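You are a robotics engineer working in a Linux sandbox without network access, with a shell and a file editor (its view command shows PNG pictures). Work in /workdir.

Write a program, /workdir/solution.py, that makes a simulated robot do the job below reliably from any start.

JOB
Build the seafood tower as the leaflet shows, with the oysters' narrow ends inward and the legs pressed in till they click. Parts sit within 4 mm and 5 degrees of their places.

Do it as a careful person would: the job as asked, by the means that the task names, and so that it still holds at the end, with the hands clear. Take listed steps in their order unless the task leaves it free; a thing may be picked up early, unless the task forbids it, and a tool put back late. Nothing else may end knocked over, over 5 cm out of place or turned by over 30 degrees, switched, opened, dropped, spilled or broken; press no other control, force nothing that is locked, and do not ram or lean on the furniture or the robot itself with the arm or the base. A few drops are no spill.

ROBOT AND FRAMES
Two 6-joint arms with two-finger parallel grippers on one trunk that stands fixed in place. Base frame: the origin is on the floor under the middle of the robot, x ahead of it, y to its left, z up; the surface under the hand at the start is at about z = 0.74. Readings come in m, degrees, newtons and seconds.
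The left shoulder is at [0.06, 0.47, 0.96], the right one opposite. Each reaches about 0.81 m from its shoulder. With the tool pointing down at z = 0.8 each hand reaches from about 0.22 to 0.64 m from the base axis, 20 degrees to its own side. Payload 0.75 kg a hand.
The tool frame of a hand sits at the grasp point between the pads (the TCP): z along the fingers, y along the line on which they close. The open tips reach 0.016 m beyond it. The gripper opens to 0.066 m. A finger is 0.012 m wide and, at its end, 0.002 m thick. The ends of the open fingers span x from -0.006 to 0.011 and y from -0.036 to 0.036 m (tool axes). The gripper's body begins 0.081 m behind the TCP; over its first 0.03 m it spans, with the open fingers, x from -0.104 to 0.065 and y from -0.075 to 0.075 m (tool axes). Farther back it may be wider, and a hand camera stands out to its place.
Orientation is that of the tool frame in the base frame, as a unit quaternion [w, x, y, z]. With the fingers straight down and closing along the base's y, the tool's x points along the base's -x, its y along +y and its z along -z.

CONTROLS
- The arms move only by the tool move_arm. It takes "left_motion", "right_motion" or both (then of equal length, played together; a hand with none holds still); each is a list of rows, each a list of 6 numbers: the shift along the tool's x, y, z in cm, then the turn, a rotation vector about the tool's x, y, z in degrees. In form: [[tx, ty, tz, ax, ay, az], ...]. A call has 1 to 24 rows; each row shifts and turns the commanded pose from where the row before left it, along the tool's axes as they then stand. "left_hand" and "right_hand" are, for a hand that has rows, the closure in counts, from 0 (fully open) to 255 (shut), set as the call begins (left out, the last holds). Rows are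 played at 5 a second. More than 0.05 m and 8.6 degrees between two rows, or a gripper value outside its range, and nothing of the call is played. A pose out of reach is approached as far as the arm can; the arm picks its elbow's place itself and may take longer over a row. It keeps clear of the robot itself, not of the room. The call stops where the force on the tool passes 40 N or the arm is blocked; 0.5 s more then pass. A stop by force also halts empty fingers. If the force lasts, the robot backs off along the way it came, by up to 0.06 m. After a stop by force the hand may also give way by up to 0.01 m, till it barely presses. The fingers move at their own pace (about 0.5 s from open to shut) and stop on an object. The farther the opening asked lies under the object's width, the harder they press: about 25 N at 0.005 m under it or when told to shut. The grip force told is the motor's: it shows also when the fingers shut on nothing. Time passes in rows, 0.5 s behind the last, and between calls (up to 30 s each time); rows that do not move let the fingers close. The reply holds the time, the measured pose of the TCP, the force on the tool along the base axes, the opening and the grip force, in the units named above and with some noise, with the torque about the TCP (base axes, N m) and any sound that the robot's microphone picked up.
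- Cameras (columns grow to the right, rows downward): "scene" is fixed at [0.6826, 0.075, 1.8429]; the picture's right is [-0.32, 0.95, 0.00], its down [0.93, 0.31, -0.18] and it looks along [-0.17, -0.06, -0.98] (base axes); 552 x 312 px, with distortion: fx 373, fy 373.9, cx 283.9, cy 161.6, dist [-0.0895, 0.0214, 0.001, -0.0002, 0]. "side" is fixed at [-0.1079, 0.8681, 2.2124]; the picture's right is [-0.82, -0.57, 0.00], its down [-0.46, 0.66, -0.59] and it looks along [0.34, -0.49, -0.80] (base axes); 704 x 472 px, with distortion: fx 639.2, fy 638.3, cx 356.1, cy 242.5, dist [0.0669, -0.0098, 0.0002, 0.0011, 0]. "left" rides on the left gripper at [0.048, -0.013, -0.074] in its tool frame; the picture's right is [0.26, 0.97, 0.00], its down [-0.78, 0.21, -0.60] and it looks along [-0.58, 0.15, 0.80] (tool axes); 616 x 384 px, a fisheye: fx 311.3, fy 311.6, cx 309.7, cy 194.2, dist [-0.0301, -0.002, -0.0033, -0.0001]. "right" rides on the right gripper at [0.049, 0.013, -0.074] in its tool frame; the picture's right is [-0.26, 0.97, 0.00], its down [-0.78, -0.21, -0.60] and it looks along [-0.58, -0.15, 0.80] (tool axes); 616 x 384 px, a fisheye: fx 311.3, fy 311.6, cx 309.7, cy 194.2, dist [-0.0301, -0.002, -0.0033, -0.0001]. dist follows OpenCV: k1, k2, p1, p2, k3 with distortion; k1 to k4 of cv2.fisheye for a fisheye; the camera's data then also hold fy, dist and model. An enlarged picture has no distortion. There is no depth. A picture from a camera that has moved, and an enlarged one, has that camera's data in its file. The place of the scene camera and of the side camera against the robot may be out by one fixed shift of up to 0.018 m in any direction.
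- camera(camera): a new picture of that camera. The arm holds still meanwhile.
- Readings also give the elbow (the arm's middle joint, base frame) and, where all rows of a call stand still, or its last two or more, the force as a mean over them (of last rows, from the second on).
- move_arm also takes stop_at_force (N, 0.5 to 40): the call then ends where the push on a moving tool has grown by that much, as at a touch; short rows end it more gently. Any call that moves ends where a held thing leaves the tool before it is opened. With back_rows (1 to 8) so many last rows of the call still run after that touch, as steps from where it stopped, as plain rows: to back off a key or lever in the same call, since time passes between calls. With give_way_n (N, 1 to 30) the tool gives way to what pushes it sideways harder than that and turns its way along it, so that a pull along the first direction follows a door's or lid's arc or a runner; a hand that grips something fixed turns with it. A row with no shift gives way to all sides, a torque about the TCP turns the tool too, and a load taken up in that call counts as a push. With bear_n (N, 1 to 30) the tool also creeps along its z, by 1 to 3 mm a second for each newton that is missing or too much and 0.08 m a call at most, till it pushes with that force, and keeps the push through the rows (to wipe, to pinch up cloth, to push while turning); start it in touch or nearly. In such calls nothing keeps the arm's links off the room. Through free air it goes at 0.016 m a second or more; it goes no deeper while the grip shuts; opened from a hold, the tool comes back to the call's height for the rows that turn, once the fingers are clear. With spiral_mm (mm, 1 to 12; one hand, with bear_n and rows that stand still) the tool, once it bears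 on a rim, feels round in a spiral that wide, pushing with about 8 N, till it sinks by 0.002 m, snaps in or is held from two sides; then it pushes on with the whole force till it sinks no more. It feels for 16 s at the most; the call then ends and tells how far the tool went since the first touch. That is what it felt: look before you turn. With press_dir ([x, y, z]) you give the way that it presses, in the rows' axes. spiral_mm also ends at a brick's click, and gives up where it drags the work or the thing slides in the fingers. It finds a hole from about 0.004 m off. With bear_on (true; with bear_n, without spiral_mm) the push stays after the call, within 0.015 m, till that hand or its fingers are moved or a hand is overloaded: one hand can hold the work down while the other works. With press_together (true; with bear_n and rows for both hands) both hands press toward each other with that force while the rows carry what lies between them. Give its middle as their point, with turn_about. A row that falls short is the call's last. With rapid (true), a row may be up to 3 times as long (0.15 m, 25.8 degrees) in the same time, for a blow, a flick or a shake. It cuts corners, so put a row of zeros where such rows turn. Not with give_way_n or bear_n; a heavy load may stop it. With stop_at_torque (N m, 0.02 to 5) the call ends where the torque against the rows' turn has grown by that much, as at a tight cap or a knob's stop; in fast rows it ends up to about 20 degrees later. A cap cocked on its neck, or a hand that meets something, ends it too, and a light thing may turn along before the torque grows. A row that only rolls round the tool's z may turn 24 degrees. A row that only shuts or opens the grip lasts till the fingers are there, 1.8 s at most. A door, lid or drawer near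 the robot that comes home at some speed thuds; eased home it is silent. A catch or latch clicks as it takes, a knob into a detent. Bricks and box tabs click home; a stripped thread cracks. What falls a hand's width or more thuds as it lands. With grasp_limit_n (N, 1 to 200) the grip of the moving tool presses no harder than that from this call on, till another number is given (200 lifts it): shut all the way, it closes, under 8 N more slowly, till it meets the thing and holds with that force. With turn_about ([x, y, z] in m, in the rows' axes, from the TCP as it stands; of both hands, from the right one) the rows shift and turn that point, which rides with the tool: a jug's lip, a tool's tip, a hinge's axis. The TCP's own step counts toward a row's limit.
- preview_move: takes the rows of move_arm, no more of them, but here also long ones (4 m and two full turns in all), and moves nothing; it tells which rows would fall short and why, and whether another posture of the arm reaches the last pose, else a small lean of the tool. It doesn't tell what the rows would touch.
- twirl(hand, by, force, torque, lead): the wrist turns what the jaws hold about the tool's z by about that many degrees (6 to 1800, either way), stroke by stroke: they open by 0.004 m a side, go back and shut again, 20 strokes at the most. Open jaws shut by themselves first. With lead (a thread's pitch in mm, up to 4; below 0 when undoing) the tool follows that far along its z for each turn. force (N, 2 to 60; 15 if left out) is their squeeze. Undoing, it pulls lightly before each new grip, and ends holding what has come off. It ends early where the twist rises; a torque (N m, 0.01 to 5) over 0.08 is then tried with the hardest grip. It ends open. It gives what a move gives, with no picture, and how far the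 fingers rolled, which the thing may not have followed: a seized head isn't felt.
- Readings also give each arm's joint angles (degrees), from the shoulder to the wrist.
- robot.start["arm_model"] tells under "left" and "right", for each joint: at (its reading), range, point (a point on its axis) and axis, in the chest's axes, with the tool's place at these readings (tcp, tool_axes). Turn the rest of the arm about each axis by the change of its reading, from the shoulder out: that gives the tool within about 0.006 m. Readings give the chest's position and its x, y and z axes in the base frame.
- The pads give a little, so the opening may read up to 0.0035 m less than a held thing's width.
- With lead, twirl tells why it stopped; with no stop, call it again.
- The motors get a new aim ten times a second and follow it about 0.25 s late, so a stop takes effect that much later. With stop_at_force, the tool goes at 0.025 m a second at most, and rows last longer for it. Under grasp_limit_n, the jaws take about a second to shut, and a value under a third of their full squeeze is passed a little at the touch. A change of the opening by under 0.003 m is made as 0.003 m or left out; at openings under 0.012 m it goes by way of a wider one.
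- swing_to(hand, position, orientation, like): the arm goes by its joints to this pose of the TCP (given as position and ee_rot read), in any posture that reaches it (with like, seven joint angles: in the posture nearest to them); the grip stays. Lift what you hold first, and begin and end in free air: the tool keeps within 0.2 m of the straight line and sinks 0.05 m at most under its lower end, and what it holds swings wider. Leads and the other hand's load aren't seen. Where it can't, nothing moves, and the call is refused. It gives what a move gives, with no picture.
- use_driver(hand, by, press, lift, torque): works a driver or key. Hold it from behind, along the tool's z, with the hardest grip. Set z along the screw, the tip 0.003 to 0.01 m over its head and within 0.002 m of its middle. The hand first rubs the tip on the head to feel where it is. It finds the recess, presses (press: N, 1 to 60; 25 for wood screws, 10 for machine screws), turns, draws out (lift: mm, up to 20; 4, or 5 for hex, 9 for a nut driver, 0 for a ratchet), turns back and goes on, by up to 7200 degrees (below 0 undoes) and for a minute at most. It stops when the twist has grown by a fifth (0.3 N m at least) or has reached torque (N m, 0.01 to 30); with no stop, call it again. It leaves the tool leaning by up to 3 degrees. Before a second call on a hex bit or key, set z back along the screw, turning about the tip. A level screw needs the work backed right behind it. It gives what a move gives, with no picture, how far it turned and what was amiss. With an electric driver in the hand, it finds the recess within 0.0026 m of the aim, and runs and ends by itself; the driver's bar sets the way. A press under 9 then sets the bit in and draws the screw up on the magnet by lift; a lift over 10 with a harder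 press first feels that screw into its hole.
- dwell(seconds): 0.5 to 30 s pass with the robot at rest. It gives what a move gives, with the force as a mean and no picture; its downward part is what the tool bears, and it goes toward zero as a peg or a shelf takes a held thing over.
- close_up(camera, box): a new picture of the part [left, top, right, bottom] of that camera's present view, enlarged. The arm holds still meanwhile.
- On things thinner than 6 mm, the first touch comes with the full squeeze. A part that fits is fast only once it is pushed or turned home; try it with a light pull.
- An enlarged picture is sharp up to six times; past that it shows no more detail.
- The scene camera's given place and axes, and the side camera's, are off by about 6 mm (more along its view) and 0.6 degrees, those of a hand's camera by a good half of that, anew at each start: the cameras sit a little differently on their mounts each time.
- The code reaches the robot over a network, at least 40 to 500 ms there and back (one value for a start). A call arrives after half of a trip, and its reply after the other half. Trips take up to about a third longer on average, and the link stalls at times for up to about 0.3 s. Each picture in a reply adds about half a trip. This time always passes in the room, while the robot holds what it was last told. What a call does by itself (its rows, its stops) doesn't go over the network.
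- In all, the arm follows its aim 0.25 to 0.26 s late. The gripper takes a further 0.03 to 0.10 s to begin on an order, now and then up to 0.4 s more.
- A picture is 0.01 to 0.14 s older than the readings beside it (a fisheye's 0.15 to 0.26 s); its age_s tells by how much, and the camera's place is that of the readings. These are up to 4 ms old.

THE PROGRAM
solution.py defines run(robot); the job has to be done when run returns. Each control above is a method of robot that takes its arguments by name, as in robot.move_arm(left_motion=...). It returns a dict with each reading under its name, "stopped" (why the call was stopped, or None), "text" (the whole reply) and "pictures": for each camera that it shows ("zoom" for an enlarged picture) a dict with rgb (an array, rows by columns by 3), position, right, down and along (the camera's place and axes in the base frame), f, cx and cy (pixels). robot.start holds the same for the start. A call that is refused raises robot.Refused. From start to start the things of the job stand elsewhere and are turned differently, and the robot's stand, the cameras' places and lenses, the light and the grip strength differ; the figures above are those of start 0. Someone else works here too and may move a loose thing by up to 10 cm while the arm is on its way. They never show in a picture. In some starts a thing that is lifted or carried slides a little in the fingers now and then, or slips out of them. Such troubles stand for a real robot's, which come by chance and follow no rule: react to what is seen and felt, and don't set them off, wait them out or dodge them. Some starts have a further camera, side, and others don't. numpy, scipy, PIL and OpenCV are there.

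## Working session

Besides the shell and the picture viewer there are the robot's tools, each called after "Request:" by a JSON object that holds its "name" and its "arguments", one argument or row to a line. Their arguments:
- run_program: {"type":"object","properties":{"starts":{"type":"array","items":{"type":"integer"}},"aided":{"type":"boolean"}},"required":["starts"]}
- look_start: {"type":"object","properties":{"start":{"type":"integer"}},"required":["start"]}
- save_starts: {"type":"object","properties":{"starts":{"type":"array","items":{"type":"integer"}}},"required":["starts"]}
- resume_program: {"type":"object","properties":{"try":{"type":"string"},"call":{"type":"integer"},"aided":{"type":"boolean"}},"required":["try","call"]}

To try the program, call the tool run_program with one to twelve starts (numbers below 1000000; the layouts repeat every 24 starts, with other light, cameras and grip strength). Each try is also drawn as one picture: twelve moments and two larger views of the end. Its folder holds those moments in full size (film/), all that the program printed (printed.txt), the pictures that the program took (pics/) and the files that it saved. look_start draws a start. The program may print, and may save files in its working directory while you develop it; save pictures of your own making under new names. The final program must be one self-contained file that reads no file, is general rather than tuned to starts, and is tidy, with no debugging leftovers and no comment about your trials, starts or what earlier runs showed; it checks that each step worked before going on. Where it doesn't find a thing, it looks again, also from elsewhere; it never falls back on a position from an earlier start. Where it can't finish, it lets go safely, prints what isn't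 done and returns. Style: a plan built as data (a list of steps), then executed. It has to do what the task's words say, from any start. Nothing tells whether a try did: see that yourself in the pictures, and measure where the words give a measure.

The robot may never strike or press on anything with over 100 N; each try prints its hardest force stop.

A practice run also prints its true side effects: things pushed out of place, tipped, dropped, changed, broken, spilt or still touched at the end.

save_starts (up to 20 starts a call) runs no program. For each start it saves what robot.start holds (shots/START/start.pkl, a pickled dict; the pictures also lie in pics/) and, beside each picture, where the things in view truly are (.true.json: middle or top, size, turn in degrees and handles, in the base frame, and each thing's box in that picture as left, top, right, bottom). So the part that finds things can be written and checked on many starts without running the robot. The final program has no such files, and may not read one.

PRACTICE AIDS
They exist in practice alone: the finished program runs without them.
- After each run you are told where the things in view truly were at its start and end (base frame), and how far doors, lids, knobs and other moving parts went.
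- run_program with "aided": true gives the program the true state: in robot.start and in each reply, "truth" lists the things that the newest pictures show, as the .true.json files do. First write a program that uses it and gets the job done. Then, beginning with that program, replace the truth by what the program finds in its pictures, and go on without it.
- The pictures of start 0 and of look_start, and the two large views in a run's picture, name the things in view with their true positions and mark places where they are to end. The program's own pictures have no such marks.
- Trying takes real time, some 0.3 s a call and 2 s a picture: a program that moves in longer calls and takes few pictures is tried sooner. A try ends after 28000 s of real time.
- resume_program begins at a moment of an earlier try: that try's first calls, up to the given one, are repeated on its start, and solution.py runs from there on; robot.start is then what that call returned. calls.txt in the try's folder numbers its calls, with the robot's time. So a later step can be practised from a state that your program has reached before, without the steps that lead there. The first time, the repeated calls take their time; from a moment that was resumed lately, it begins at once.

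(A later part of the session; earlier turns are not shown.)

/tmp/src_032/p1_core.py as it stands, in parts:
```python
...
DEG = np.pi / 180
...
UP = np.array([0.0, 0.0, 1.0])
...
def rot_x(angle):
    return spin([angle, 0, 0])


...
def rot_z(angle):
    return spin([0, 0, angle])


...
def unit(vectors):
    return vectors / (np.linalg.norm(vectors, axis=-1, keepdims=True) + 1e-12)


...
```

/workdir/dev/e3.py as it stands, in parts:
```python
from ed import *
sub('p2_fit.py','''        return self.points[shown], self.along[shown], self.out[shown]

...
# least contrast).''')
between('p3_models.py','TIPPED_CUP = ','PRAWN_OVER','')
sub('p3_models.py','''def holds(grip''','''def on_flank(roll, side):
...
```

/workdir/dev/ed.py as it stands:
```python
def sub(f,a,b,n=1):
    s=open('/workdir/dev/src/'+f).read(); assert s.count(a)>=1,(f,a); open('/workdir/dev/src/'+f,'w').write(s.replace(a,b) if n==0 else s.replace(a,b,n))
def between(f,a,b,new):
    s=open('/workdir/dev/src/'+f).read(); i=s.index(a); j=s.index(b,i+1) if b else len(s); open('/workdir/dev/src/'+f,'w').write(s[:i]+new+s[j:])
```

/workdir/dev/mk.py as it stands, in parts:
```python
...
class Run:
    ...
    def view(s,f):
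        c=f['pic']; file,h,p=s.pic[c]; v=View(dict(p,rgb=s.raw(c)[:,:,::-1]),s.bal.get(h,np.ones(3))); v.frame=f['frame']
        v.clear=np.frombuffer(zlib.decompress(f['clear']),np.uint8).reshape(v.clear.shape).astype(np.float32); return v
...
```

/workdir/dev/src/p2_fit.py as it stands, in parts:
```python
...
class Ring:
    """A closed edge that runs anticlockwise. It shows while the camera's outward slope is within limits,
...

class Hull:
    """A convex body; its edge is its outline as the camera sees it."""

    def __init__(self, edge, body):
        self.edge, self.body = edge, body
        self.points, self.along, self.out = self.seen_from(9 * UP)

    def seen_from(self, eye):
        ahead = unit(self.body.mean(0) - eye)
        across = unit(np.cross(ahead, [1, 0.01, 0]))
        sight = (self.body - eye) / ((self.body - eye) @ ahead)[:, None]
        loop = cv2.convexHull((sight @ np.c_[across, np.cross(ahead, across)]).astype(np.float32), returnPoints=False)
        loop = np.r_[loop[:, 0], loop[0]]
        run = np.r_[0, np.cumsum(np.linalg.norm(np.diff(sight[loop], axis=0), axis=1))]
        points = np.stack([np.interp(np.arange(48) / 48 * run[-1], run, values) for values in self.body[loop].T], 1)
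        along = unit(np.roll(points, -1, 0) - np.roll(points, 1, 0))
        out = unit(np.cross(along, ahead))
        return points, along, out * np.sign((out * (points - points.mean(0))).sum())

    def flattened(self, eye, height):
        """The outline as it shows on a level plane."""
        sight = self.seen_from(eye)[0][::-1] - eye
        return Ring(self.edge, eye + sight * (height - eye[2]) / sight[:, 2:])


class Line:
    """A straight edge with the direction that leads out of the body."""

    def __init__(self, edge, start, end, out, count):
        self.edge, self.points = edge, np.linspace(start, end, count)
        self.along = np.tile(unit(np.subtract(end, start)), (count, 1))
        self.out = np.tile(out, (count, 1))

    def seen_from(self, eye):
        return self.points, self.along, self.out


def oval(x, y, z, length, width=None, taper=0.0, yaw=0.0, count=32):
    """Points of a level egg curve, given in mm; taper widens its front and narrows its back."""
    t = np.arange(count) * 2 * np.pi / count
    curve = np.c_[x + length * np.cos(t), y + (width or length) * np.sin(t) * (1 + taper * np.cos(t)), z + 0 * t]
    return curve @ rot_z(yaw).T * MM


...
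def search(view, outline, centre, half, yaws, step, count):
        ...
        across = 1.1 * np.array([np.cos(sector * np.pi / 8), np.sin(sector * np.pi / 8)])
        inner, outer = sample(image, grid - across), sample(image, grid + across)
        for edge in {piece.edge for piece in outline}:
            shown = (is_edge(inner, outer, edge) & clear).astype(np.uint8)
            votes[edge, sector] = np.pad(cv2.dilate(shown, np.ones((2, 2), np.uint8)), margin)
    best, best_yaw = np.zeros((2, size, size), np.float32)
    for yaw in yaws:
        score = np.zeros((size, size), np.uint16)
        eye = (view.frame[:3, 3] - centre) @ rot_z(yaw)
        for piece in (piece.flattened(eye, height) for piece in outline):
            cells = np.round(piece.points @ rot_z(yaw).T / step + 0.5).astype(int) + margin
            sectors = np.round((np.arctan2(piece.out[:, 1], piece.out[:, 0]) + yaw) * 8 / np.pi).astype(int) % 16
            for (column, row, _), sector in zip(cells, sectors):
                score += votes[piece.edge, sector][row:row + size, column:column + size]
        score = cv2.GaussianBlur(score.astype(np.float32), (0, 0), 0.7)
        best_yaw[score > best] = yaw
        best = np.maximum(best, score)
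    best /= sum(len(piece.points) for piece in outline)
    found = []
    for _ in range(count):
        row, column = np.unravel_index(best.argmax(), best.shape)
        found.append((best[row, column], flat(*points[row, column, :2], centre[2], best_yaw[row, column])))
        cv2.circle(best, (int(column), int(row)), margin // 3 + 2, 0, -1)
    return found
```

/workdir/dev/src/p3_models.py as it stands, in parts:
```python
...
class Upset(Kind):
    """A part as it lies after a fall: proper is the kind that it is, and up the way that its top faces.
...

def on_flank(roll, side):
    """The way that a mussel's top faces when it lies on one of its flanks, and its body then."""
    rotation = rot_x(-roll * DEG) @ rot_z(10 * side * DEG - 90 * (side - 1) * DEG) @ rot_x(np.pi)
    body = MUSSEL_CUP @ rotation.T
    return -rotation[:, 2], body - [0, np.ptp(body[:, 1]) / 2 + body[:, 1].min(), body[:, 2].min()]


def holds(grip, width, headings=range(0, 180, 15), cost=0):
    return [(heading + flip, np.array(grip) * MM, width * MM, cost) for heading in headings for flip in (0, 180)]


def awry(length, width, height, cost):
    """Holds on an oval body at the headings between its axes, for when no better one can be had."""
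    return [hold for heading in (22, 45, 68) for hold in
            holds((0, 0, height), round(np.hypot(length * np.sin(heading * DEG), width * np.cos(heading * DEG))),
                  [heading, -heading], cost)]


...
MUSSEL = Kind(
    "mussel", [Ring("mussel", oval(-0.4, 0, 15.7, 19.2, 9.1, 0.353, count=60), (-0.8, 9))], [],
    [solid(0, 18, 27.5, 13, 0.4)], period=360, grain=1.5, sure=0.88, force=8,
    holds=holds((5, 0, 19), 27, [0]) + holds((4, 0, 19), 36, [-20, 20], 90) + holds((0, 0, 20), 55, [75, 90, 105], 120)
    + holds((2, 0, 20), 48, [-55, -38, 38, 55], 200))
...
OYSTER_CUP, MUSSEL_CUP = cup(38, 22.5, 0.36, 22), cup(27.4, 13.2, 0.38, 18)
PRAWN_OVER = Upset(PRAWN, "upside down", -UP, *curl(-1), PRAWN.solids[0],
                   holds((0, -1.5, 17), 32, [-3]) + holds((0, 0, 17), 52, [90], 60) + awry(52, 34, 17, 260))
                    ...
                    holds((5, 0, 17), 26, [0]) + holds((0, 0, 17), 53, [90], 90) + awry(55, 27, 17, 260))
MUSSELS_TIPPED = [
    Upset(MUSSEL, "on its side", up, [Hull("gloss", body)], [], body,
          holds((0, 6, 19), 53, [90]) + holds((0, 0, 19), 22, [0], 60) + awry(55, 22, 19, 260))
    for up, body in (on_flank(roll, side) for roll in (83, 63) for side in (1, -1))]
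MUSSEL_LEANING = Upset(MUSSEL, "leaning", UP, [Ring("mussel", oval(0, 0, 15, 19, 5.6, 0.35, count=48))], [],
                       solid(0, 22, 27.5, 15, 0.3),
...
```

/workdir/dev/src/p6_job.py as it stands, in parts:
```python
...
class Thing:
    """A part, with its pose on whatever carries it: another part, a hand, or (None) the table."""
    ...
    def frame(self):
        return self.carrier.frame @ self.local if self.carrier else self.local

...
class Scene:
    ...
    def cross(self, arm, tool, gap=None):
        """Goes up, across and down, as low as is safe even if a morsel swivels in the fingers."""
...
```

```bash
cd /workdir/dev; cat src/rec.py src/x_fall.py t_i.py near_lib.py near_set.py mk.py tr.sh
```

```text
import pickle, traceback, time, base64, zlib
np.set_printoptions(suppress=True, precision=2, linewidth=200)
LOG = []
NOTES = []
def fmt(a):
    return ' '.join(f'{x:.2f}' if isinstance(x, (float, np.floating)) else str(x) for x in a)
def note(*a):
    NOTES.append(f'{CUR.calls if CUR else 0} {fmt(a)}')
def note_fit(view, hidden, kind, guess, slack, reach, fit, score=None):
    if CUR is None: return
    LOG.append(('fit', dict(n=getattr(view, 'number', None), frame=view.frame, hidden=hidden, kind=kind.name, guess=guess, slack=slack, reach=reach, out=fit.frame, share=fit.share, matched=fit.matched, score=score, clear=zlib.compress(view.clear.astype(np.uint8).tobytes(), 1)), None))
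    if slack is not FOUND: note('  fit', kind.name, f'{fit.share:.2f}', fit.matched, (inverse(guess) @ fit.frame)[:3, 3] / MM, turn_of((inverse(guess) @ fit.frame)[:3, :3]) / DEG)
CUR = None
import builtins
if __name__ != 'mk':
    def print(*a): pass
class Rec:
    def __init__(s, r):
        global CUR
        CUR = s; s.r = r; s.start = r.start; s.calls = 0; s.pictures = 0; s.Refused = r.Refused
        LOG.append(('start', {}, s.strip(r.start)))
    def strip(s, o):
        o = dict(o); o['pictures'] = {c: {k: v for k, v in p.items() if k != 'rgb'} for c, p in o.get('pictures', {}).items()}; return o
    def __getattr__(s, n):
        f = getattr(s.r, n)
        def g(**k):
            s.calls += 1; s.pictures += n in ("camera", "close_up")
            o = f(**k); LOG.append((n, k, s.strip(o)))
            extra = [l for l in o['text'].split('\n') if not (l.startswith(('t:', 'left_', 'right_', 'chest', 'taken', 'truth', 'stops so far')) or 'joints allow' in l)]
            if extra and n != 'preview_move': note('  >>', ' | '.join(extra)[:300])
            return o
        return g
def dump(job, name):
    kinds = {id(k): n for n, k in globals().items() if isinstance(k, Kind)}
    idx = lambda c: None if c is None else ('arm', job.arms.index(c)) if c in job.arms else ('thing', job.things.index(c))
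    st = dict(arms=[{k: v for k, v in a.__dict__.items() if k != 'robot'} for a in job.arms], bare=zlib.compress(np.packbits(job.bare).tobytes()), passed=[PLAN.index(s) for s in job.passed],
              things=[(kinds[id(t.kind)], t.local, idx(t.carrier), None if t.step is None else PLAN.index(t.step), t.taken_from, t.gripped) for t in job.things], call=job.robot.calls)
    LOG.append(('state', name, copy.deepcopy(st))); note('STATE', name)
def checkpoint(job, step):
    if CUR is not None: dump(job, CUR.calls)
def restore(robot, st, plan=None):
    init = Arm.__init__; Arm.__init__ = lambda s, r, h: setattr(s, 'sounds', '')
    job = Job(robot, plan or PLAN); job.surveyed = True; Arm.__init__ = init
    for a, d in zip(job.arms, st['arms']):
        a.__dict__.update(d); a.robot = robot
        if 'command' not in d or 'lag' in d: a.command = a.angles - d['lag']
    bare = st['bare'] if not isinstance(st['bare'], bytes) else np.frombuffer(zlib.decompress(st['bare']), np.uint8)
    job.bare = np.unpackbits(bare)[:MAP_SHAPE[0] * MAP_SHAPE[1]].reshape(MAP_SHAPE).astype(bool)
    job.things = [Thing(eval(t[0]), t[1]) for t in st['things']]; job.passed = {PLAN[i] for i in st.get('passed', [])}
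    for t, (k, l, c, s, *more) in zip(job.things, st['things']):
        t.carrier = None if c is None else job.arms[c[1]] if c[0] == 'arm' else job.things[c[1]]
        t.step = None if s is None else PLAN[s]
        if more: t.taken_from, t.gripped = more
    job.platter = job.things[0]; job.get_ready = lambda: None
    robot.calls = st['call']; LOG.append(('resume', st['call'], None))
    return job
def main(robot):
    job = restore(robot, STATE) if 'STATE' in globals() else Job(robot, PLAN)
    ready = job.get_ready
    def get_ready():
        ready()
        for t in job.things: note('thing', t.kind.name, t.frame[:3, 3] * 1000, yaw_of(t.frame) / DEG)
        dump(job, 'ready'); setup(job)
    job.get_ready = get_ready
    try: job.work()
    except (Trouble, robot.Refused) as trouble: builtins.print(f"stopping: {trouble}")
    job.finish()
    if job.undone(): builtins.print('not done:', len(job.undone()), job.undone()[0])
    o = robot.dwell(seconds=1); o = robot.r.camera(camera='scene')
    if 'truth' in o: LOG.append(('state', 'truth', {'truth': o['truth']})); note('EVAL', evaluate(o['truth'])); builtins.print(sum('TROUBLE' in n for n in NOTES), 'troubles', NOTES[-1])
def setup(job): pass
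def run(robot):
    robot = Rec(robot); t0 = time.time(); c0 = time.process_time()
    try: main(robot)
    except Exception: builtins.print(traceback.format_exc()[-900:])
    finally:
        note('END real', time.time() - t0, 'cpu', time.process_time() - c0)
        pickle.dump(LOG, open('log.pkl', 'wb')); open('notes.txt', 'w').write('\n'.join(NOTES) + '\n')
def evaluate(T):
    """worst misplacement per kind from a truth list"""
    T = T['things'] if isinstance(T, dict) else T
    fr = lambda t, d=0: flat(*t['centre'][:2], t['foot_top_z'][0], (t['yaw'] + d) * DEG)
    P = [fr(t, 90) for t in T if 'platter' in t['name']][0]; D = [fr(t, 90) @ flat(-.0105, 0, 0) for t in T if 'small ice' in t['name']]
    out = []
    for name, kind in (('sauce pot', POT), ('oyster', OYSTER), ('lemon half', LEMON), ('small ice dish', DISH), ('prawn', PRAWN), ('mussel', MUSSEL)):
        es = []
        for t in T:
            if t['name'] == name:
                F = D[0] if kind is DISH else fr(t); best = None
                for s in PLAN:
                    if s.kind is kind:
                        e = inverse((P if s.base is PLATTER else D[0]) @ s.place) @ F
                        r = (np.linalg.norm(e[:2, 3]) / MM, wrap(yaw_of(e), kind.period) / DEG if kind.period else 0, e[2, 3] / MM, t['tilt'])
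                        best = r if best is None or r < best else best
                es.append(best)
        if es: es = np.array(es); out.append(f'{name[:2]}{len(es)} {es[:, 0].max():.1f}mm {np.abs(es[:, 1]).max():.0f}deg z{np.abs(es[:, 2]).max():.0f} t{es[:, 3].max():.0f}')
    return ' | '.join(out)
def setup(job):
    rng = np.random.default_rng(int(job.platter.frame[0, 3] * 1e6)); left = {PRAWN: 1, MUSSEL: 2}; bring = job.bring
    fresh = [t.frame for t in job.things if t.kind in left]
    def dropping(thing, planner, final=True):
        arm = thing.carrier; near = [i for i, f in enumerate(fresh) if apart(f, thing.taken_from) < .012]
        if left.get(thing.kind) and near and thing.taken_from[0, 3] < .72:
            room = job.room(); p = thing.frame[:3, 3] + [-.02, -.02, rng.uniform(.13, .2)]; fresh.pop(near[0])
            for _ in range(400):
                R = spin(unit(rng.normal(size=3) * [1, 1, 0]) * rng.uniform(20, 90) * DEG) @ arm.frame[:3, :3]; tool = pose(p, R)
                if arm.reaches(tool) and arm.joints(tool)[2] > 40 * DEG and room.clearances(tool, hand_points(OPENING)).min() > .03 and wrist_of(tool)[0] > .3:
                    left[thing.kind] -= 1
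                    job.travel(arm, tool); arm.grip(OPENING); arm.grip(0); note('DROP', thing.kind.name, tilt_of(thing.frame) / DEG, p / MM)
                    raise Trouble('injected drop')
        return bring(thing, planner, final)
    job.bring = dropping
from near_lib import *
from multiprocessing import Pool
var=sys.argv[1]; TURNS=(0,); REACH=(2,4); N=8
exec(var)
def rough(v,t):
    P=t.kind.solids[0]; c=P.mean(0); pts=np.vstack([c+(P-c)*k for k in (.3,.55,.75)])
    f=lambda d:sample(v.image,v.project(carry(t.frame,pts+d))[None])[0].mean(-1)
    I=f(0); return np.median((abs(f([.0015,0,0])-I)+abs(f([0,.0015,0])-I))/(I+10))
def one(i):
    o=S[i]; job=job_of(o); near=V(o); kind=MUSSEL; res=[]
    for score,thing,free in job.resembling(near,kind,o['p'],.05)[:N]:
        fit=max((job.measure(free,thing,TIPPED if thing.kind is kind else FOUND,reach*MM,thing.frame@flat(0,0,0,turn*DEG)) for turn in TURNS for reach in REACH),key=lambda f:f.matched)
        thing.put(fit.frame,thing.carrier)
        if fit.shown>.6: res.append((score*fit.share,score,fit.share,thing.kind.name,fit.frame,rough(near,thing),MUSSEL.forms.index(thing.kind)))
    return i,sorted(res,key=lambda r:-r[0])
ids=[i for i,o in enumerate(S) if o['kind']=='mussel']
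with Pool(2) as p: out=p.map(one,ids)
pickle.dump(out,open('/tmp/near_out.pkl','wb'))
code={'mussel':'U','mussel upside down':'O','mussel on its side':'S','mussel leaning':'L'}
for L in 'OSU': print(L,' '.join(f"{i}:{code[r[0][3]]}{r[0][0]*100:.0f}" if r else f'{i}:-' for i,r in out if LAB.get(i)==L))
print('ph',' '.join(f"{i}:{r[0][0]*100:.0f}/{r[0][5]*100:.0f}" for i,r in out if i not in LAB and r and r[0][0]>.35))
print('rough',np.sort([r[0][5]*100 for i,r in out if i in LAB and r]).round()[-12:])
ims=[]
for i,r in out:
    if i in LAB and r:
        v=V(S[i]); im=draw(v,MUSSEL.forms[r[0][6]].outline[:1],r[0][4],k=2); u=(v.project(r[0][4][:3,3]+[0,0,.01])*2).astype(int); im=np.pad(im,((150,150),(150,150),(0,0)))[u[1]+20:u[1]+280,u[0]+20:u[0]+280]; im=cv2.resize(im,(190,190),interpolation=cv2.INTER_AREA); cv2.putText(im,f'{i} {code[r[0][3]]}{r[0][6]}',(2,14),0,.5,(0,255,255),1); ims.append(im)
W=10; cv2.imwrite('/workdir/viz/a.png',np.vstack([np.hstack((ims+[0*ims[0]]*W)[i:i+W]) for i in range(0,len(ims),W)]))
from mk import *
import mk
S=pickle.load(open('/tmp/near.pkl','rb'))
def V(o):
    v=View.__new__(View); v.__dict__.update(o['view']); v.image=v.image.astype(np.float32); v.clear=v.clear.astype(np.float32); return v
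LAB={**{i:'O' for i in (12,14,18,20,29,30,31,36,47,49,96,99,101,103,123,128,129)},**{i:'S' for i in (25,26,28,32,34,35,37,43,46,50,51,52,53,65,66,67,89,93,94,95,97,100,102,105,106,108,109,122)},**{i:'U' for i in (3,61,104,144)}}
def job_of(o):
    job=restore(Fake(),copy.deepcopy(o['state']))
    job.things=[t for t in job.things if t.step or t.kind.proper.name!=o['kind'] or apart(t.frame,pose(o['p']))>.03]; job.things=[t for t in job.things if not t.held]; return job
from mk import *
import re
out=[]
for d in sorted(glob.glob('/workdir/runs/0[23]*')):
    name=d.split('/')[-1]
    if name[:3] not in('028','029','030','032','033') or name=='032_start80': continue
    try: R=Run(name); L=open(d+'/notes.txt').read().split('\n')
    except Exception as e: continue
    states=[k for n,k,o in R.log if n=='state' and 'arms' in o]; seen=[]
    for l in L:
        m=re.match(r'(\d+) hunt (\D+?) \[(.*)\]',l)
        if not m: continue
        c=int(m[1]); p=np.array(m[3].split(),float)*MM; kind=m[2].split()[0]
        pics=[q for q in R.pic if q>c]
        if not pics: continue
        pc=min(pics); st=[s for s in states if s=='ready' or int(s)<=c][-1]; job=job_at(R,st)
        file,h,pic=R.pic[pc]; arm=[a for a in job.arms if a.hand==h][0]
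        class Rb:
            pictures=0
            def camera(s,camera): return dict(pictures={h:dict(pic,rgb=R.raw(pc)[:,:,::-1])})
        arm.robot=Rb(); arm.hear(R.calls[max(i for i in R.calls if i<pc and R.calls[i][0]!='camera')][2]); v=arm.look(); arm.robot=None; job.robot=None
        v.image=v.image.astype(np.float16); v.clear=v.clear>.5
        out.append(dict(name=name,pic=pc,kind=kind,p=p,view=v.__dict__,state=[o for n,k,o in R.log if n=='state' and k==st][0]))
pickle.dump(out,open('/tmp/near.pkl','wb')); print(len(out),sum(o['kind']=='mussel' for o in out))
def V(o):
    v=View.__new__(View); v.__dict__.update(o['view']); v.image=v.image.astype(np.float32); v.clear=v.clear.astype(np.float32); return v
ims=[]
for i,o in enumerate(out):
    if o['kind']!='mussel': continue
    im=V(o).on_plane(o['p']+[0,0,.01],.05,.8*MM)[0]; im=np.clip(im,0,255).astype(np.uint8)[:,:,::-1].copy(); cv2.putText(im,str(i),(2,12),0,.45,(0,255,255),1); ims.append(im)
W=15; cv2.imwrite('/workdir/viz/a.png',np.vstack([np.hstack((ims+[0*ims[0]]*W)[i:i+W]) for i in range(0,len(ims),W)]))
"""helpers for model building"""
import sys; sys.path.insert(0,'/workdir/dev')
import pickle, numpy as np
exec(''.join(open(f'/workdir/dev/src/{f}.py').read() for f in ('p1_core','p2_fit','p3_models','p4_arm','p5_room','p6_job','p7_job','rec')))
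np.set_printoptions(suppress=True, precision=2, linewidth=170)
from sheet import sheet
def rd(o,h):
    w,x,y,z=o[h+'_ee_rot']; return pose(o[h+'_position'],Rotation.from_quat([x,y,z,w]).as_matrix())
def mount(h):
    s=SIDE[h]; R=np.array([[0.2572*s,0.9664,0],[-0.7755,0.2064*s,-0.5967],[-0.5767,0.1535*s,0.8024]]).T
    u,_,vt=np.linalg.svd(R); return pose([0.0485,-0.0130*s,-0.0737],u@vt)
def truecam(h,frame,x):
    T=frame@inverse(mount(h)); T=shifted(forward(h,joints_for(h,T)+x[:6]),x[6:9]); return T@pose(x[9:12])@mount(h),T
def calib(s,h):
    rows=[r for r in pickle.load(open('/workdir/dev/cal0.pkl','rb'))[s] if r['h']==h]
    def f(x):
        o=[]
        for r in rows:
            C,_=truecam(h,pose(r['pc'],r['Rcam']),x); D=inverse(pose(r['pt'],r['Rt']))@C
            o.append(np.r_[(carry(D,[0,0,.14])-[0,0,.14])*1000,turn_of(D[:3,:3])/DEG*3])
        return np.r_[np.ravel(o),x[:6]*10,x[6:]*30]
    return least_squares(f,np.zeros(12)).x
def draw(view,outline,frame,reach=1.5*MM,k=1):
    im=cv2.resize(np.clip(view.image,0,255).astype(np.uint8)[:,:,::-1],None,fx=k,fy=k,interpolation=cv2.INTER_CUBIC).copy(); eye=(inverse(frame)@view.frame)[:3,3]
    for pc in outline:
        for u in view.project(carry(frame,pc.seen_from(eye)[0])): cv2.circle(im,tuple(np.clip(np.round(((u+.5)*k-.5)*8),-1e5,1e5).astype(int)),10,(255,0,255),-1,cv2.LINE_AA,3)
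    for u in find_edges(view,outline,frame,reach)[1]: cv2.circle(im,tuple(np.round(((u+.5)*k-.5)*8).astype(int)),6,(0,255,0),-1,cv2.LINE_AA,3)
    return im
def objviews(name):
    L=pickle.load(open('/workdir/runs/009_start9/log.pkl','rb')); out=[]; X={}
    for i,(n,k,o) in enumerate(L):
        if n=='obj' and o[0]==name:
            h=o[1]; X.setdefault(h,None); X[h]=calib(9,h) if X[h] is None else X[h]
            v=View(L[i-1][2]['pictures']['zoom'],np.array([1.02,.99,1.0])); v.frame,v.tool=truecam(h,v.frame,X[h]); out.append(v)
    return out
def refine(views,frames,make,p0,sig,reaches=(3,2,1.2,1,.8,.6),vs=(.4,.4,.4,.1,.1,.1),extra=None):
    """fit model parameters p (mm) and small per-view pose changes"""
    p=np.array(p0,float); n=len(p); d=np.zeros((len(views),6)); sig=np.broadcast_to(sig,n); sc=np.array([MM]*3+[DEG]*3)
    F=lambda i,d:frames[i]@pose(d[i,:3]*MM,spin(d[i,3:]*DEG))
    for reach in reaches:
        obs=[]
        for i,v in enumerate(views):
            eye=(inverse(F(i,d))@v.frame)[:3,3]
            for j,pc in enumerate(make(p)):
                full=pc.points if not isinstance(pc,Tube) else pc.seen_from(eye)[0]
                if not len(pc.seen_from(eye)[0]): continue
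                P,uv,nn,s,_=find_edges(v,[pc],F(i,d),reach*MM)
                if len(P): obs.append((i,j,eye,np.linalg.norm(P[:,None]-full[None],axis=2).argmin(1),uv,nn,s,len(full)))
        def f(x):
            m=make(x[:n]); dd=x[n:].reshape(-1,6); o=[]
            for i,j,eye,idx,uv,nn,s,cnt in obs:
                full=m[j].points if not isinstance(m[j],Tube) else m[j].seen_from(eye)[0]
                if len(full)!=cnt: o.append(np.zeros(len(idx))); continue
                r=((views[i].project(carry(F(i,dd),full[idx]))-uv)*nn).sum(1)/s/MM/(reach*.25)
                o.append(np.sign(r)*np.sqrt(np.log1p(r*r)))
            return np.concatenate(o+[(x[:n]-p0)/sig,(dd/vs).ravel()]+([extra(x[:n])] if extra else []))
        r=least_squares(f,np.r_[p,d.ravel()],max_nfev=5,diff_step=None); p=r.x[:n]; d=r.x[n:].reshape(-1,6)
    print('points',sum(len(o[3]) for o in obs),'rms',np.sqrt(np.mean(r.fun**2))*reach*.25)
    return p,[F(i,d) for i in range(len(views))]
def ortho(v,frame,half,step=0.15*MM,grid=10):
    line=np.arange(-int(half/step),int(half/step)+1)*step
    x,y=np.meshgrid(line,-line)
    im=sample(np.ascontiguousarray(np.clip(v.image,0,255).astype(np.uint8)[:,:,::-1]),v.project(carry(frame,np.stack([x,y,0*x],-1)))).copy()
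    n=int(half/step)
    if grid:
      for g in range(-int(half/MM/grid),int(half/MM/grid)+1):
        for h in range(-int(half/MM/grid),int(half/MM/grid)+1):
            cv2.circle(im,(n+round(g*grid*MM/step),n-round(h*grid*MM/step)),3 if g==h==0 else 1,(255,0,0),-1)
    return im
def star(radii,z,a=1,b=1,x=0,y=0):
    t=np.arange(len(radii))*2*np.pi/len(radii)
    d=unit(np.c_[a*np.cos(t),b*np.sin(t)])
    return np.c_[x+radii*d[:,0],y+radii*d[:,1],z+0*t]*MM
import glob
KIND={k.name:k for k in list(globals().values()) if isinstance(k,Kind)}
class Run:
    def __init__(s,name):
        s.dir=(glob.glob(f'/workdir/runs/{name}')+glob.glob(f'/workdir/runs/{name}*'))[0]; s.log=pickle.load(open(s.dir+'/log.pkl','rb'))
        files=sorted(glob.glob(s.dir+'/pics/*.png'),key=lambda f:int(f.split('/')[-1].split('_')[0])); n=sum(n in('camera','close_up') for n,k,o in s.log)
        files=[f for f in files if not f.endswith('_scene.png') or f==files[0]]; files=files[len(files)-n:]; s.pic={}; s.fits=[]; s.calls={}; c=0
        st=[o for n,k,o in s.log if n=='state' and 'arms' in o]; s.bal={a['hand']:a['balance'] for a in st[0]['arms']} if st else {h:np.ones(3) for h in HANDS}
        for n,k,o in s.log:
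            if n=='resume': c=k
            elif n=='fit': k['call']=c; k['pic']=max(s.pic); s.fits.append(k)
            elif n not in('state','start'):
                c+=1; s.calls[c]=(n,k,o)
                if n in('camera','close_up'): s.pic[c]=(files[len(s.pic)],k['camera'],list(o['pictures'].values())[0])
    def raw(s,c): return cv2.imread(s.pic[c][0])
    def view(s,f):
        c=f['pic']; file,h,p=s.pic[c]; v=View(dict(p,rgb=s.raw(c)[:,:,::-1]),s.bal.get(h,np.ones(3))); v.frame=f['frame']
        v.clear=np.frombuffer(zlib.decompress(f['clear']),np.uint8).reshape(v.clear.shape).astype(np.float32); return v
    def refit(s,f): return Fit([s.view(f).without(f['hidden'])],KIND[f['kind']].outline,f['guess'],f['slack'],f['reach'])
    def show(s,f,k=2,crop=None,frame=None):
        v=s.view(f).without(f['hidden']); F=f['out'] if frame is None else frame; im=draw(v,KIND[f['kind']].outline,F,k=k)
        m=cv2.resize(v.clear,None,fx=k,fy=k,interpolation=cv2.INTER_NEAREST).astype(np.uint8); cs,_=cv2.findContours(m,cv2.RETR_LIST,cv2.CHAIN_APPROX_SIMPLE); cv2.drawContours(im,cs,-1,(0,0,255),1)
        if crop:
            u=(v.project(carry(F,KIND[f['kind']].face[0].points).mean(0))*k).astype(int); im=np.pad(im,((crop,crop),(crop,crop),(0,0))); u=np.clip(u,0,[616*k,384*k]); im=im[u[1]:u[1]+2*crop,u[0]:u[0]+2*crop].copy()
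        cv2.putText(im,f"{f['pic']} {f['kind'][:5]} {f['share']:.2f} {f['matched']}",(4,14),0,.5,(0,255,255),1); return im
class Fake: calls=0
def job_at(R,name):
    st=[o for n,k,o in R.log if n=='state' and str(k)==str(name)][0]
    return restore(Fake(),copy.deepcopy(st))
def path_of(R,c,arm):
    """true poses commanded in call c, as shifts from the pose before"""
    n,k,o=R.calls[c]; h=arm.hand; prev=R.calls[max(i for i in R.calls if i<c and R.calls[i][0]=='move_arm')][2]; T=rd(prev,h); out=[]
    for r in k[h+'_motion']: T=T@pose(np.array(r[:3])/100,spin(np.array(r[3:])*DEG)); out.append(arm.tool_at(joints_for(h,T)))
    return out
#!/bin/bash
# tr.sh RUN [from-call]: compact story after the first drop
f=/workdir/runs/$1/notes.txt; n=${2:-$(grep -m1 DROP $f | cut -d' ' -f1)}
echo "== $1"; awk -v n=$n '$1>=n' $f | grep "TROUBLE\|hunt\|plan\|DROP\|gone\| gap\|roll" | grep -v injected | sed -E 's/([0-9])\.[0-9]*/\1/g; s/ +/ /g; s/TROUBLE (the )?/!/; s/mussel/mu/g; s/prawn/pr/g; s/on its side/SIDE/; s/upside down/OVER/; s/left/L/; s/plan right/TURN/; s/plan //; s/right/R/; s/arm stopped in row [0-9]* \(.*hand\): the//; s/;.*//; s/was not where it had been/moved/; s/fingers did not get round the/nogrip/; s/there is no way/noway/; s/ 743 ?\]/]/; s/roll (-?[0-9]*).*/roll \1/; s/^[0-9]+ (gap|roll)/\1/' | uniq -c | sed -E 's/^ *1 //; s/^ *([0-9]+) ([0-9]+ !)/\1x \2/' | tr '\n' '|' | cut -c1-${3:-1700}; echo
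```

```bash
cd /workdir/dev; cat ed.py; python - <<'P'
from ed import *
sub('p2_fit','''            cells = np.round(piece.points @ rot_z(yaw).T / step + 0.5).astype(int) + margin
''','''            cells = np.clip(np.round(piece.points @ rot_z(yaw).T / step + 0.5).astype(int), -margin, margin) + margin
''')
P
OMP_NUM_THREADS=1; export OMP_NUM_THREADS; time python t_i.py pass
```

```text
def sub(f,a,b,n=1):
    s=open('/workdir/dev/src/'+f).read(); assert s.count(a)>=1,(f,a); open('/workdir/dev/src/'+f,'w').write(s.replace(a,b) if n==0 else s.replace(a,b,n))
def between(f,a,b,new):
    s=open('/workdir/dev/src/'+f).read(); i=s.index(a); j=s.index(b,i+1) if b else len(s); open('/workdir/dev/src/'+f,'w').write(s[:i]+new+s[j:])Traceback (most recent call last):
  File "<stdin>", line 2, in <module>
  File "/workdir/dev/ed.py", line 2, in sub
    s=open('/workdir/dev/src/'+f).read(); assert s.count(a)>=1,(f,a); open('/workdir/dev/src/'+f,'w').write(s.replace(a,b) if n==0 else s.replace(a,b,n))
      ~~~~^^^^^^^^^^^^^^^^^^^^^^^
FileNotFoundError: [Errno 2] No such file or directory: '/workdir/dev/src/p2_fit'
multiprocessing.pool.RemoteTraceback: 
"""
Traceback (most recent call last):
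  File "/workdir/dev/t_i.py", line 11, in one
    for score,thing,free in job.resembling(near,kind,o['p'],.05)[:N]:
                            ~~~~~~~~~~~~~~^^^^^^^^^^^^^^^^^^^^^^
  File "<string>", line 1308, in resembling
  File "<string>", line 1274, in likenesses
  File "<string>", line 509, in search
ValueError: operands could not be broadcast together with shapes (301,301) (0,0) (301,301) 
"""

The above exception was the direct cause of the following exception:

Traceback (most recent call last):
  File "/workdir/dev/t_i.py", line 17, in <module>
    with Pool(2) as p: out=p.map(one,ids)
                           ~~~~~^^^^^^^^^
ValueError: operands could not be broadcast together with shapes (301,301) (0,0) (301,301) 

real	0m6.015s
user	0m7.759s
sys	0m0.458s
```

```bash
cd /workdir/dev; python - <<'P'
from ed import *
sub('p2_fit.py','''            cells = np.round(piece.points @ rot_z(yaw).T / step + 0.5).astype(int) + margin
''','''            cells = np.clip(np.round(piece.points @ rot_z(yaw).T / step + 0.5).astype(int), -margin, margin) + margin
''')
P
export OMP_NUM_THREADS=1; time python t_i.py pass
```

```text
multiprocessing.pool.RemoteTraceback: 
"""
Traceback (most recent call last):
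  File "/workdir/dev/t_i.py", line 10, in one
    o=S[i]; job=job_of(o); near=V(o); kind=MUSSEL; res=[]
                ~~~~~~^^^
  File "/workdir/dev/near_lib.py", line 8, in job_of
    job=restore(Fake(),copy.deepcopy(o['state']))
  File "<string>", line 1950, in restore
  File "<string>", line 1, in <module>
NameError: name 'MUSSEL_TIPPED' is not defined. Did you mean: 'MUSSELS_TIPPED'?
"""

The above exception was the direct cause of the following exception:

Traceback (most recent call last):
  File "/workdir/dev/t_i.py", line 17, in <module>
    with Pool(2) as p: out=p.map(one,ids)
                           ~~~~~^^^^^^^^^
NameError: name 'MUSSEL_TIPPED' is not defined

real	0m18.320s
user	0m30.219s
sys	0m0.576s
```

```bash
cd /workdir/dev; python - <<'P'
from ed import *
sub('rec.py',"""    kinds = {id(k): n for n, k in globals().items() if isinstance(k, Kind)}
""","""    kinds = {id(k): n for n, k in globals().items() if isinstance(k, Kind)} | {id(k): f'MUSSELS_TIPPED[{i}]' for i, k in enumerate(MUSSELS_TIPPED)}
""")
sub('rec.py',"Thing(eval(t[0]), t[1])","Thing(eval(t[0].replace('MUSSEL_TIPPED', 'MUSSELS_TIPPED[0]')), t[1])")
P
export OMP_NUM_THREADS=1; time python t_i.py pass
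```

```text
O 12:S58 14:S62 18:O67 20:O69 29:O59 30:O70 31:O76 36:O73 47:O72 49:O59 96:O48 99:O49 101:O49 103:S46 123:O72 128:O71 129:O67
S 25:L41 26:L40 28:S68 32:S43 34:O29 35:O30 37:L35 43:S61 46:S59 50:S47 51:S59 52:S66 53:S34 65:S61 66:S64 67:S48 89:S48 93:- 94:S54 95:S45 97:S44 100:S56 102:L41 105:S65 106:S62 108:L31 109:L37 122:S52
U 3:U45 61:U99 104:L92 144:U94
ph 117:36/14 119:39/23 120:36/17
rough [13. 13. 14. 14. 16. 16. 16. 16. 17. 19. 23. 23.]
real	1m44.709s
user	3m22.295s
sys	0m2.779s
```

View /workdir/viz/a.png

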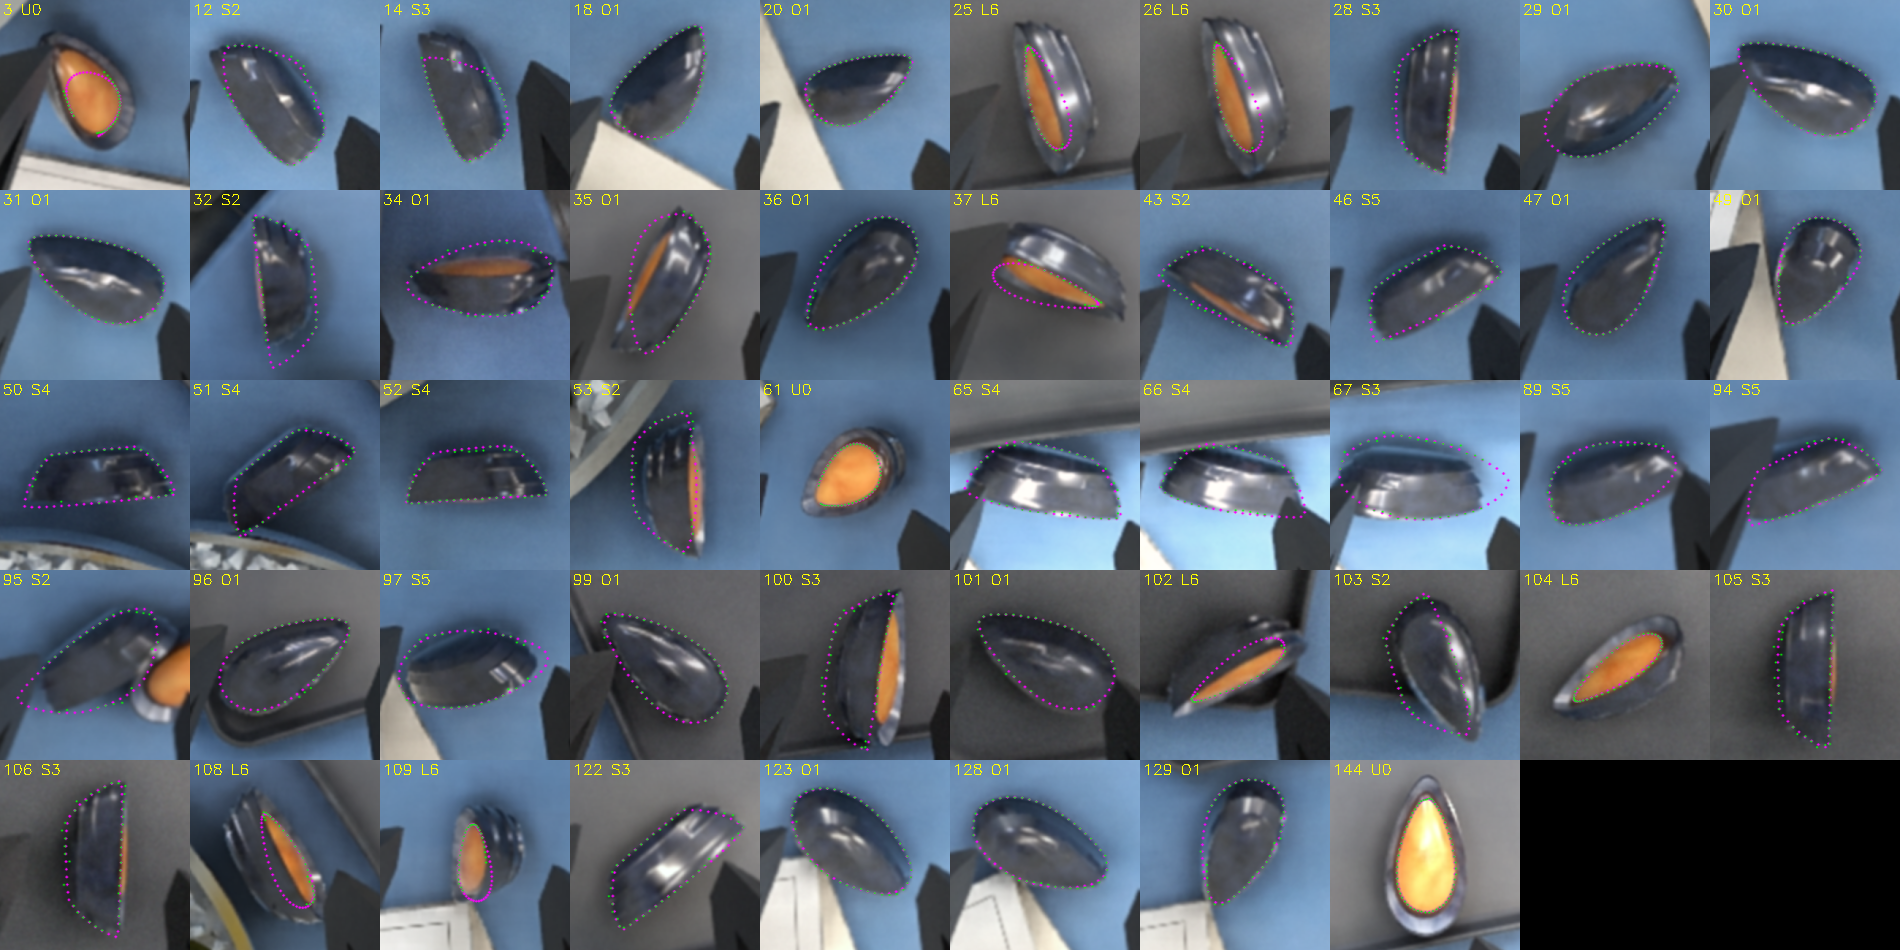

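```bash
cd /workdir/dev; python - <<'P'
from ed import *
between('p2_fit.py','class Hull:','class Line:','''class Hull:
    """A convex body; its edge is its outline as the camera sees it. It may be open to view on one side only."""

    def __init__(self, edge, body, facing=None):
        self.edge, self.body, self.facing = edge, body, facing
        self.points, self.along, self.out = self.seen_from(9 * (UP if facing is None else facing))

    def seen_from(self, eye):
        ahead = unit(self.body.mean(0) - eye)
        if self.facing is not None and self.facing @ ahead > -0.15:
            return np.zeros((3, 0, 3))
        across = unit(np.cross(ahead, [1, 0.01, 0]))
        sight = (self.body - eye) / ((self.body - eye) @ ahead)[:, None]
        loop = cv2.convexHull((sight @ np.c_[across, np.cross(ahead, across)]).astype(np.float32), returnPoints=False)
        loop = np.r_[loop[:, 0], loop[0]]
        run = np.r_[0, np.cumsum(np.linalg.norm(np.diff(sight[loop], axis=0), axis=1))]
        points = np.stack([np.interp(np.arange(48) / 48 * run[-1], run, values) for values in self.body[loop].T], 1)
        along = unit(np.roll(points, -1, 0) - np.roll(points, 1, 0))
        out = unit(np.cross(along, ahead))
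        return points, along, out * np.sign((out * (points - points.mean(0))).sum())

    def flattened(self, eye, height):
        """The outline as it shows on a level plane."""
        sight = self.seen_from(eye)[0][::-1] - eye
        return Ring(self.edge, eye + sight * (height - eye[2]) / sight[:, 2:])


''')
sub('p2_fit.py','''        eye = (view.frame[:3, 3] - centre) @ rot_z(yaw)
        for piece in (piece.flattened(eye, height) for piece in outline):
''','''        pieces = [piece.flattened((view.frame[:3, 3] - centre) @ rot_z(yaw), height) for piece in outline]
        for piece in pieces:
''')
sub('p2_fit.py','''        score = cv2.GaussianBlur(score.astype(np.float32), (0, 0), 0.7)
''','''        score = cv2.GaussianBlur(score.astype(np.float32), (0, 0), 0.7) / sum(len(piece.points) for piece in pieces)
''')
sub('p2_fit.py','''    best /= sum(len(piece.points) for piece in outline)
''','')
between('p3_models.py','def on_flank','def holds(','''def on_flank(roll, side):
    """A mussel that lies on one of its flanks: the way that its top faces, its edges and its body."""
    rotation = rot_x(-roll * DEG) @ rot_z(10 * side * DEG - 90 * (side - 1) * DEG) @ rot_x(np.pi)
    shell, meat, up = MUSSEL_CUP @ rotation.T, MUSSEL_MEAT @ rotation.T, -rotation[:, 2]
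    foot = [0, np.ptp(shell[:, 1]) / 2 + shell[:, 1].min(), shell[:, 2].min()]
    return up, [Hull("gloss", shell - foot), Hull("mussel", meat - foot, up)], [], shell - foot


''')
between('p3_models.py','MUSSELS_TIPPED = [','MUSSEL_LEANING','''MUSSELS_TIPPED = [Upset(MUSSEL, "on its side", *on_flank(roll, side),
                        holds((0, 6, 19), 53, [90]) + holds((0, 0, 19), 22, [0], 60) + awry(55, 22, 19, 260))
                  for roll in (83, 63) for side in (1, -1)]
''')
sub('p3_models.py','PRAWN_OVER = ','''MUSSEL_MEAT = np.vstack([oval(-0.4, 0, 1, 18.8, 8.2, 0.353), oval(-0.4, 0, -0.7, 12, 4.5, 0.353)])
PRAWN_OVER = ''')
P
sed -i 's/\.outline\[:1\],r\[0\]\[4\]/.outline,r[0][4]/' t_i.py
export OMP_NUM_THREADS=1; time python t_i.py pass
```

```text
O 12:S59 14:S64 18:O67 20:O69 29:O59 30:O70 31:O76 36:O73 47:O72 49:O59 96:O48 99:O49 101:O49 103:O27 123:O72 128:O71 129:O67
S 25:L41 26:L40 28:S69 32:S42 34:O29 35:S45 37:S47 43:S61 46:S59 50:S52 51:S59 52:S63 53:S49 65:S65 66:S65 67:S48 89:S51 93:- 94:S53 95:S44 97:S38 100:S54 102:L41 105:S66 106:S58 108:S37 109:L37 122:S50
U 3:U45 61:U99 104:L92 144:U94
ph 119:39/23
rough [14. 14. 16. 16. 16. 16. 17. 19. 19. 19. 23. 23.]
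real	3m1.744s
user	5m55.025s
sys	0m3.128s
```

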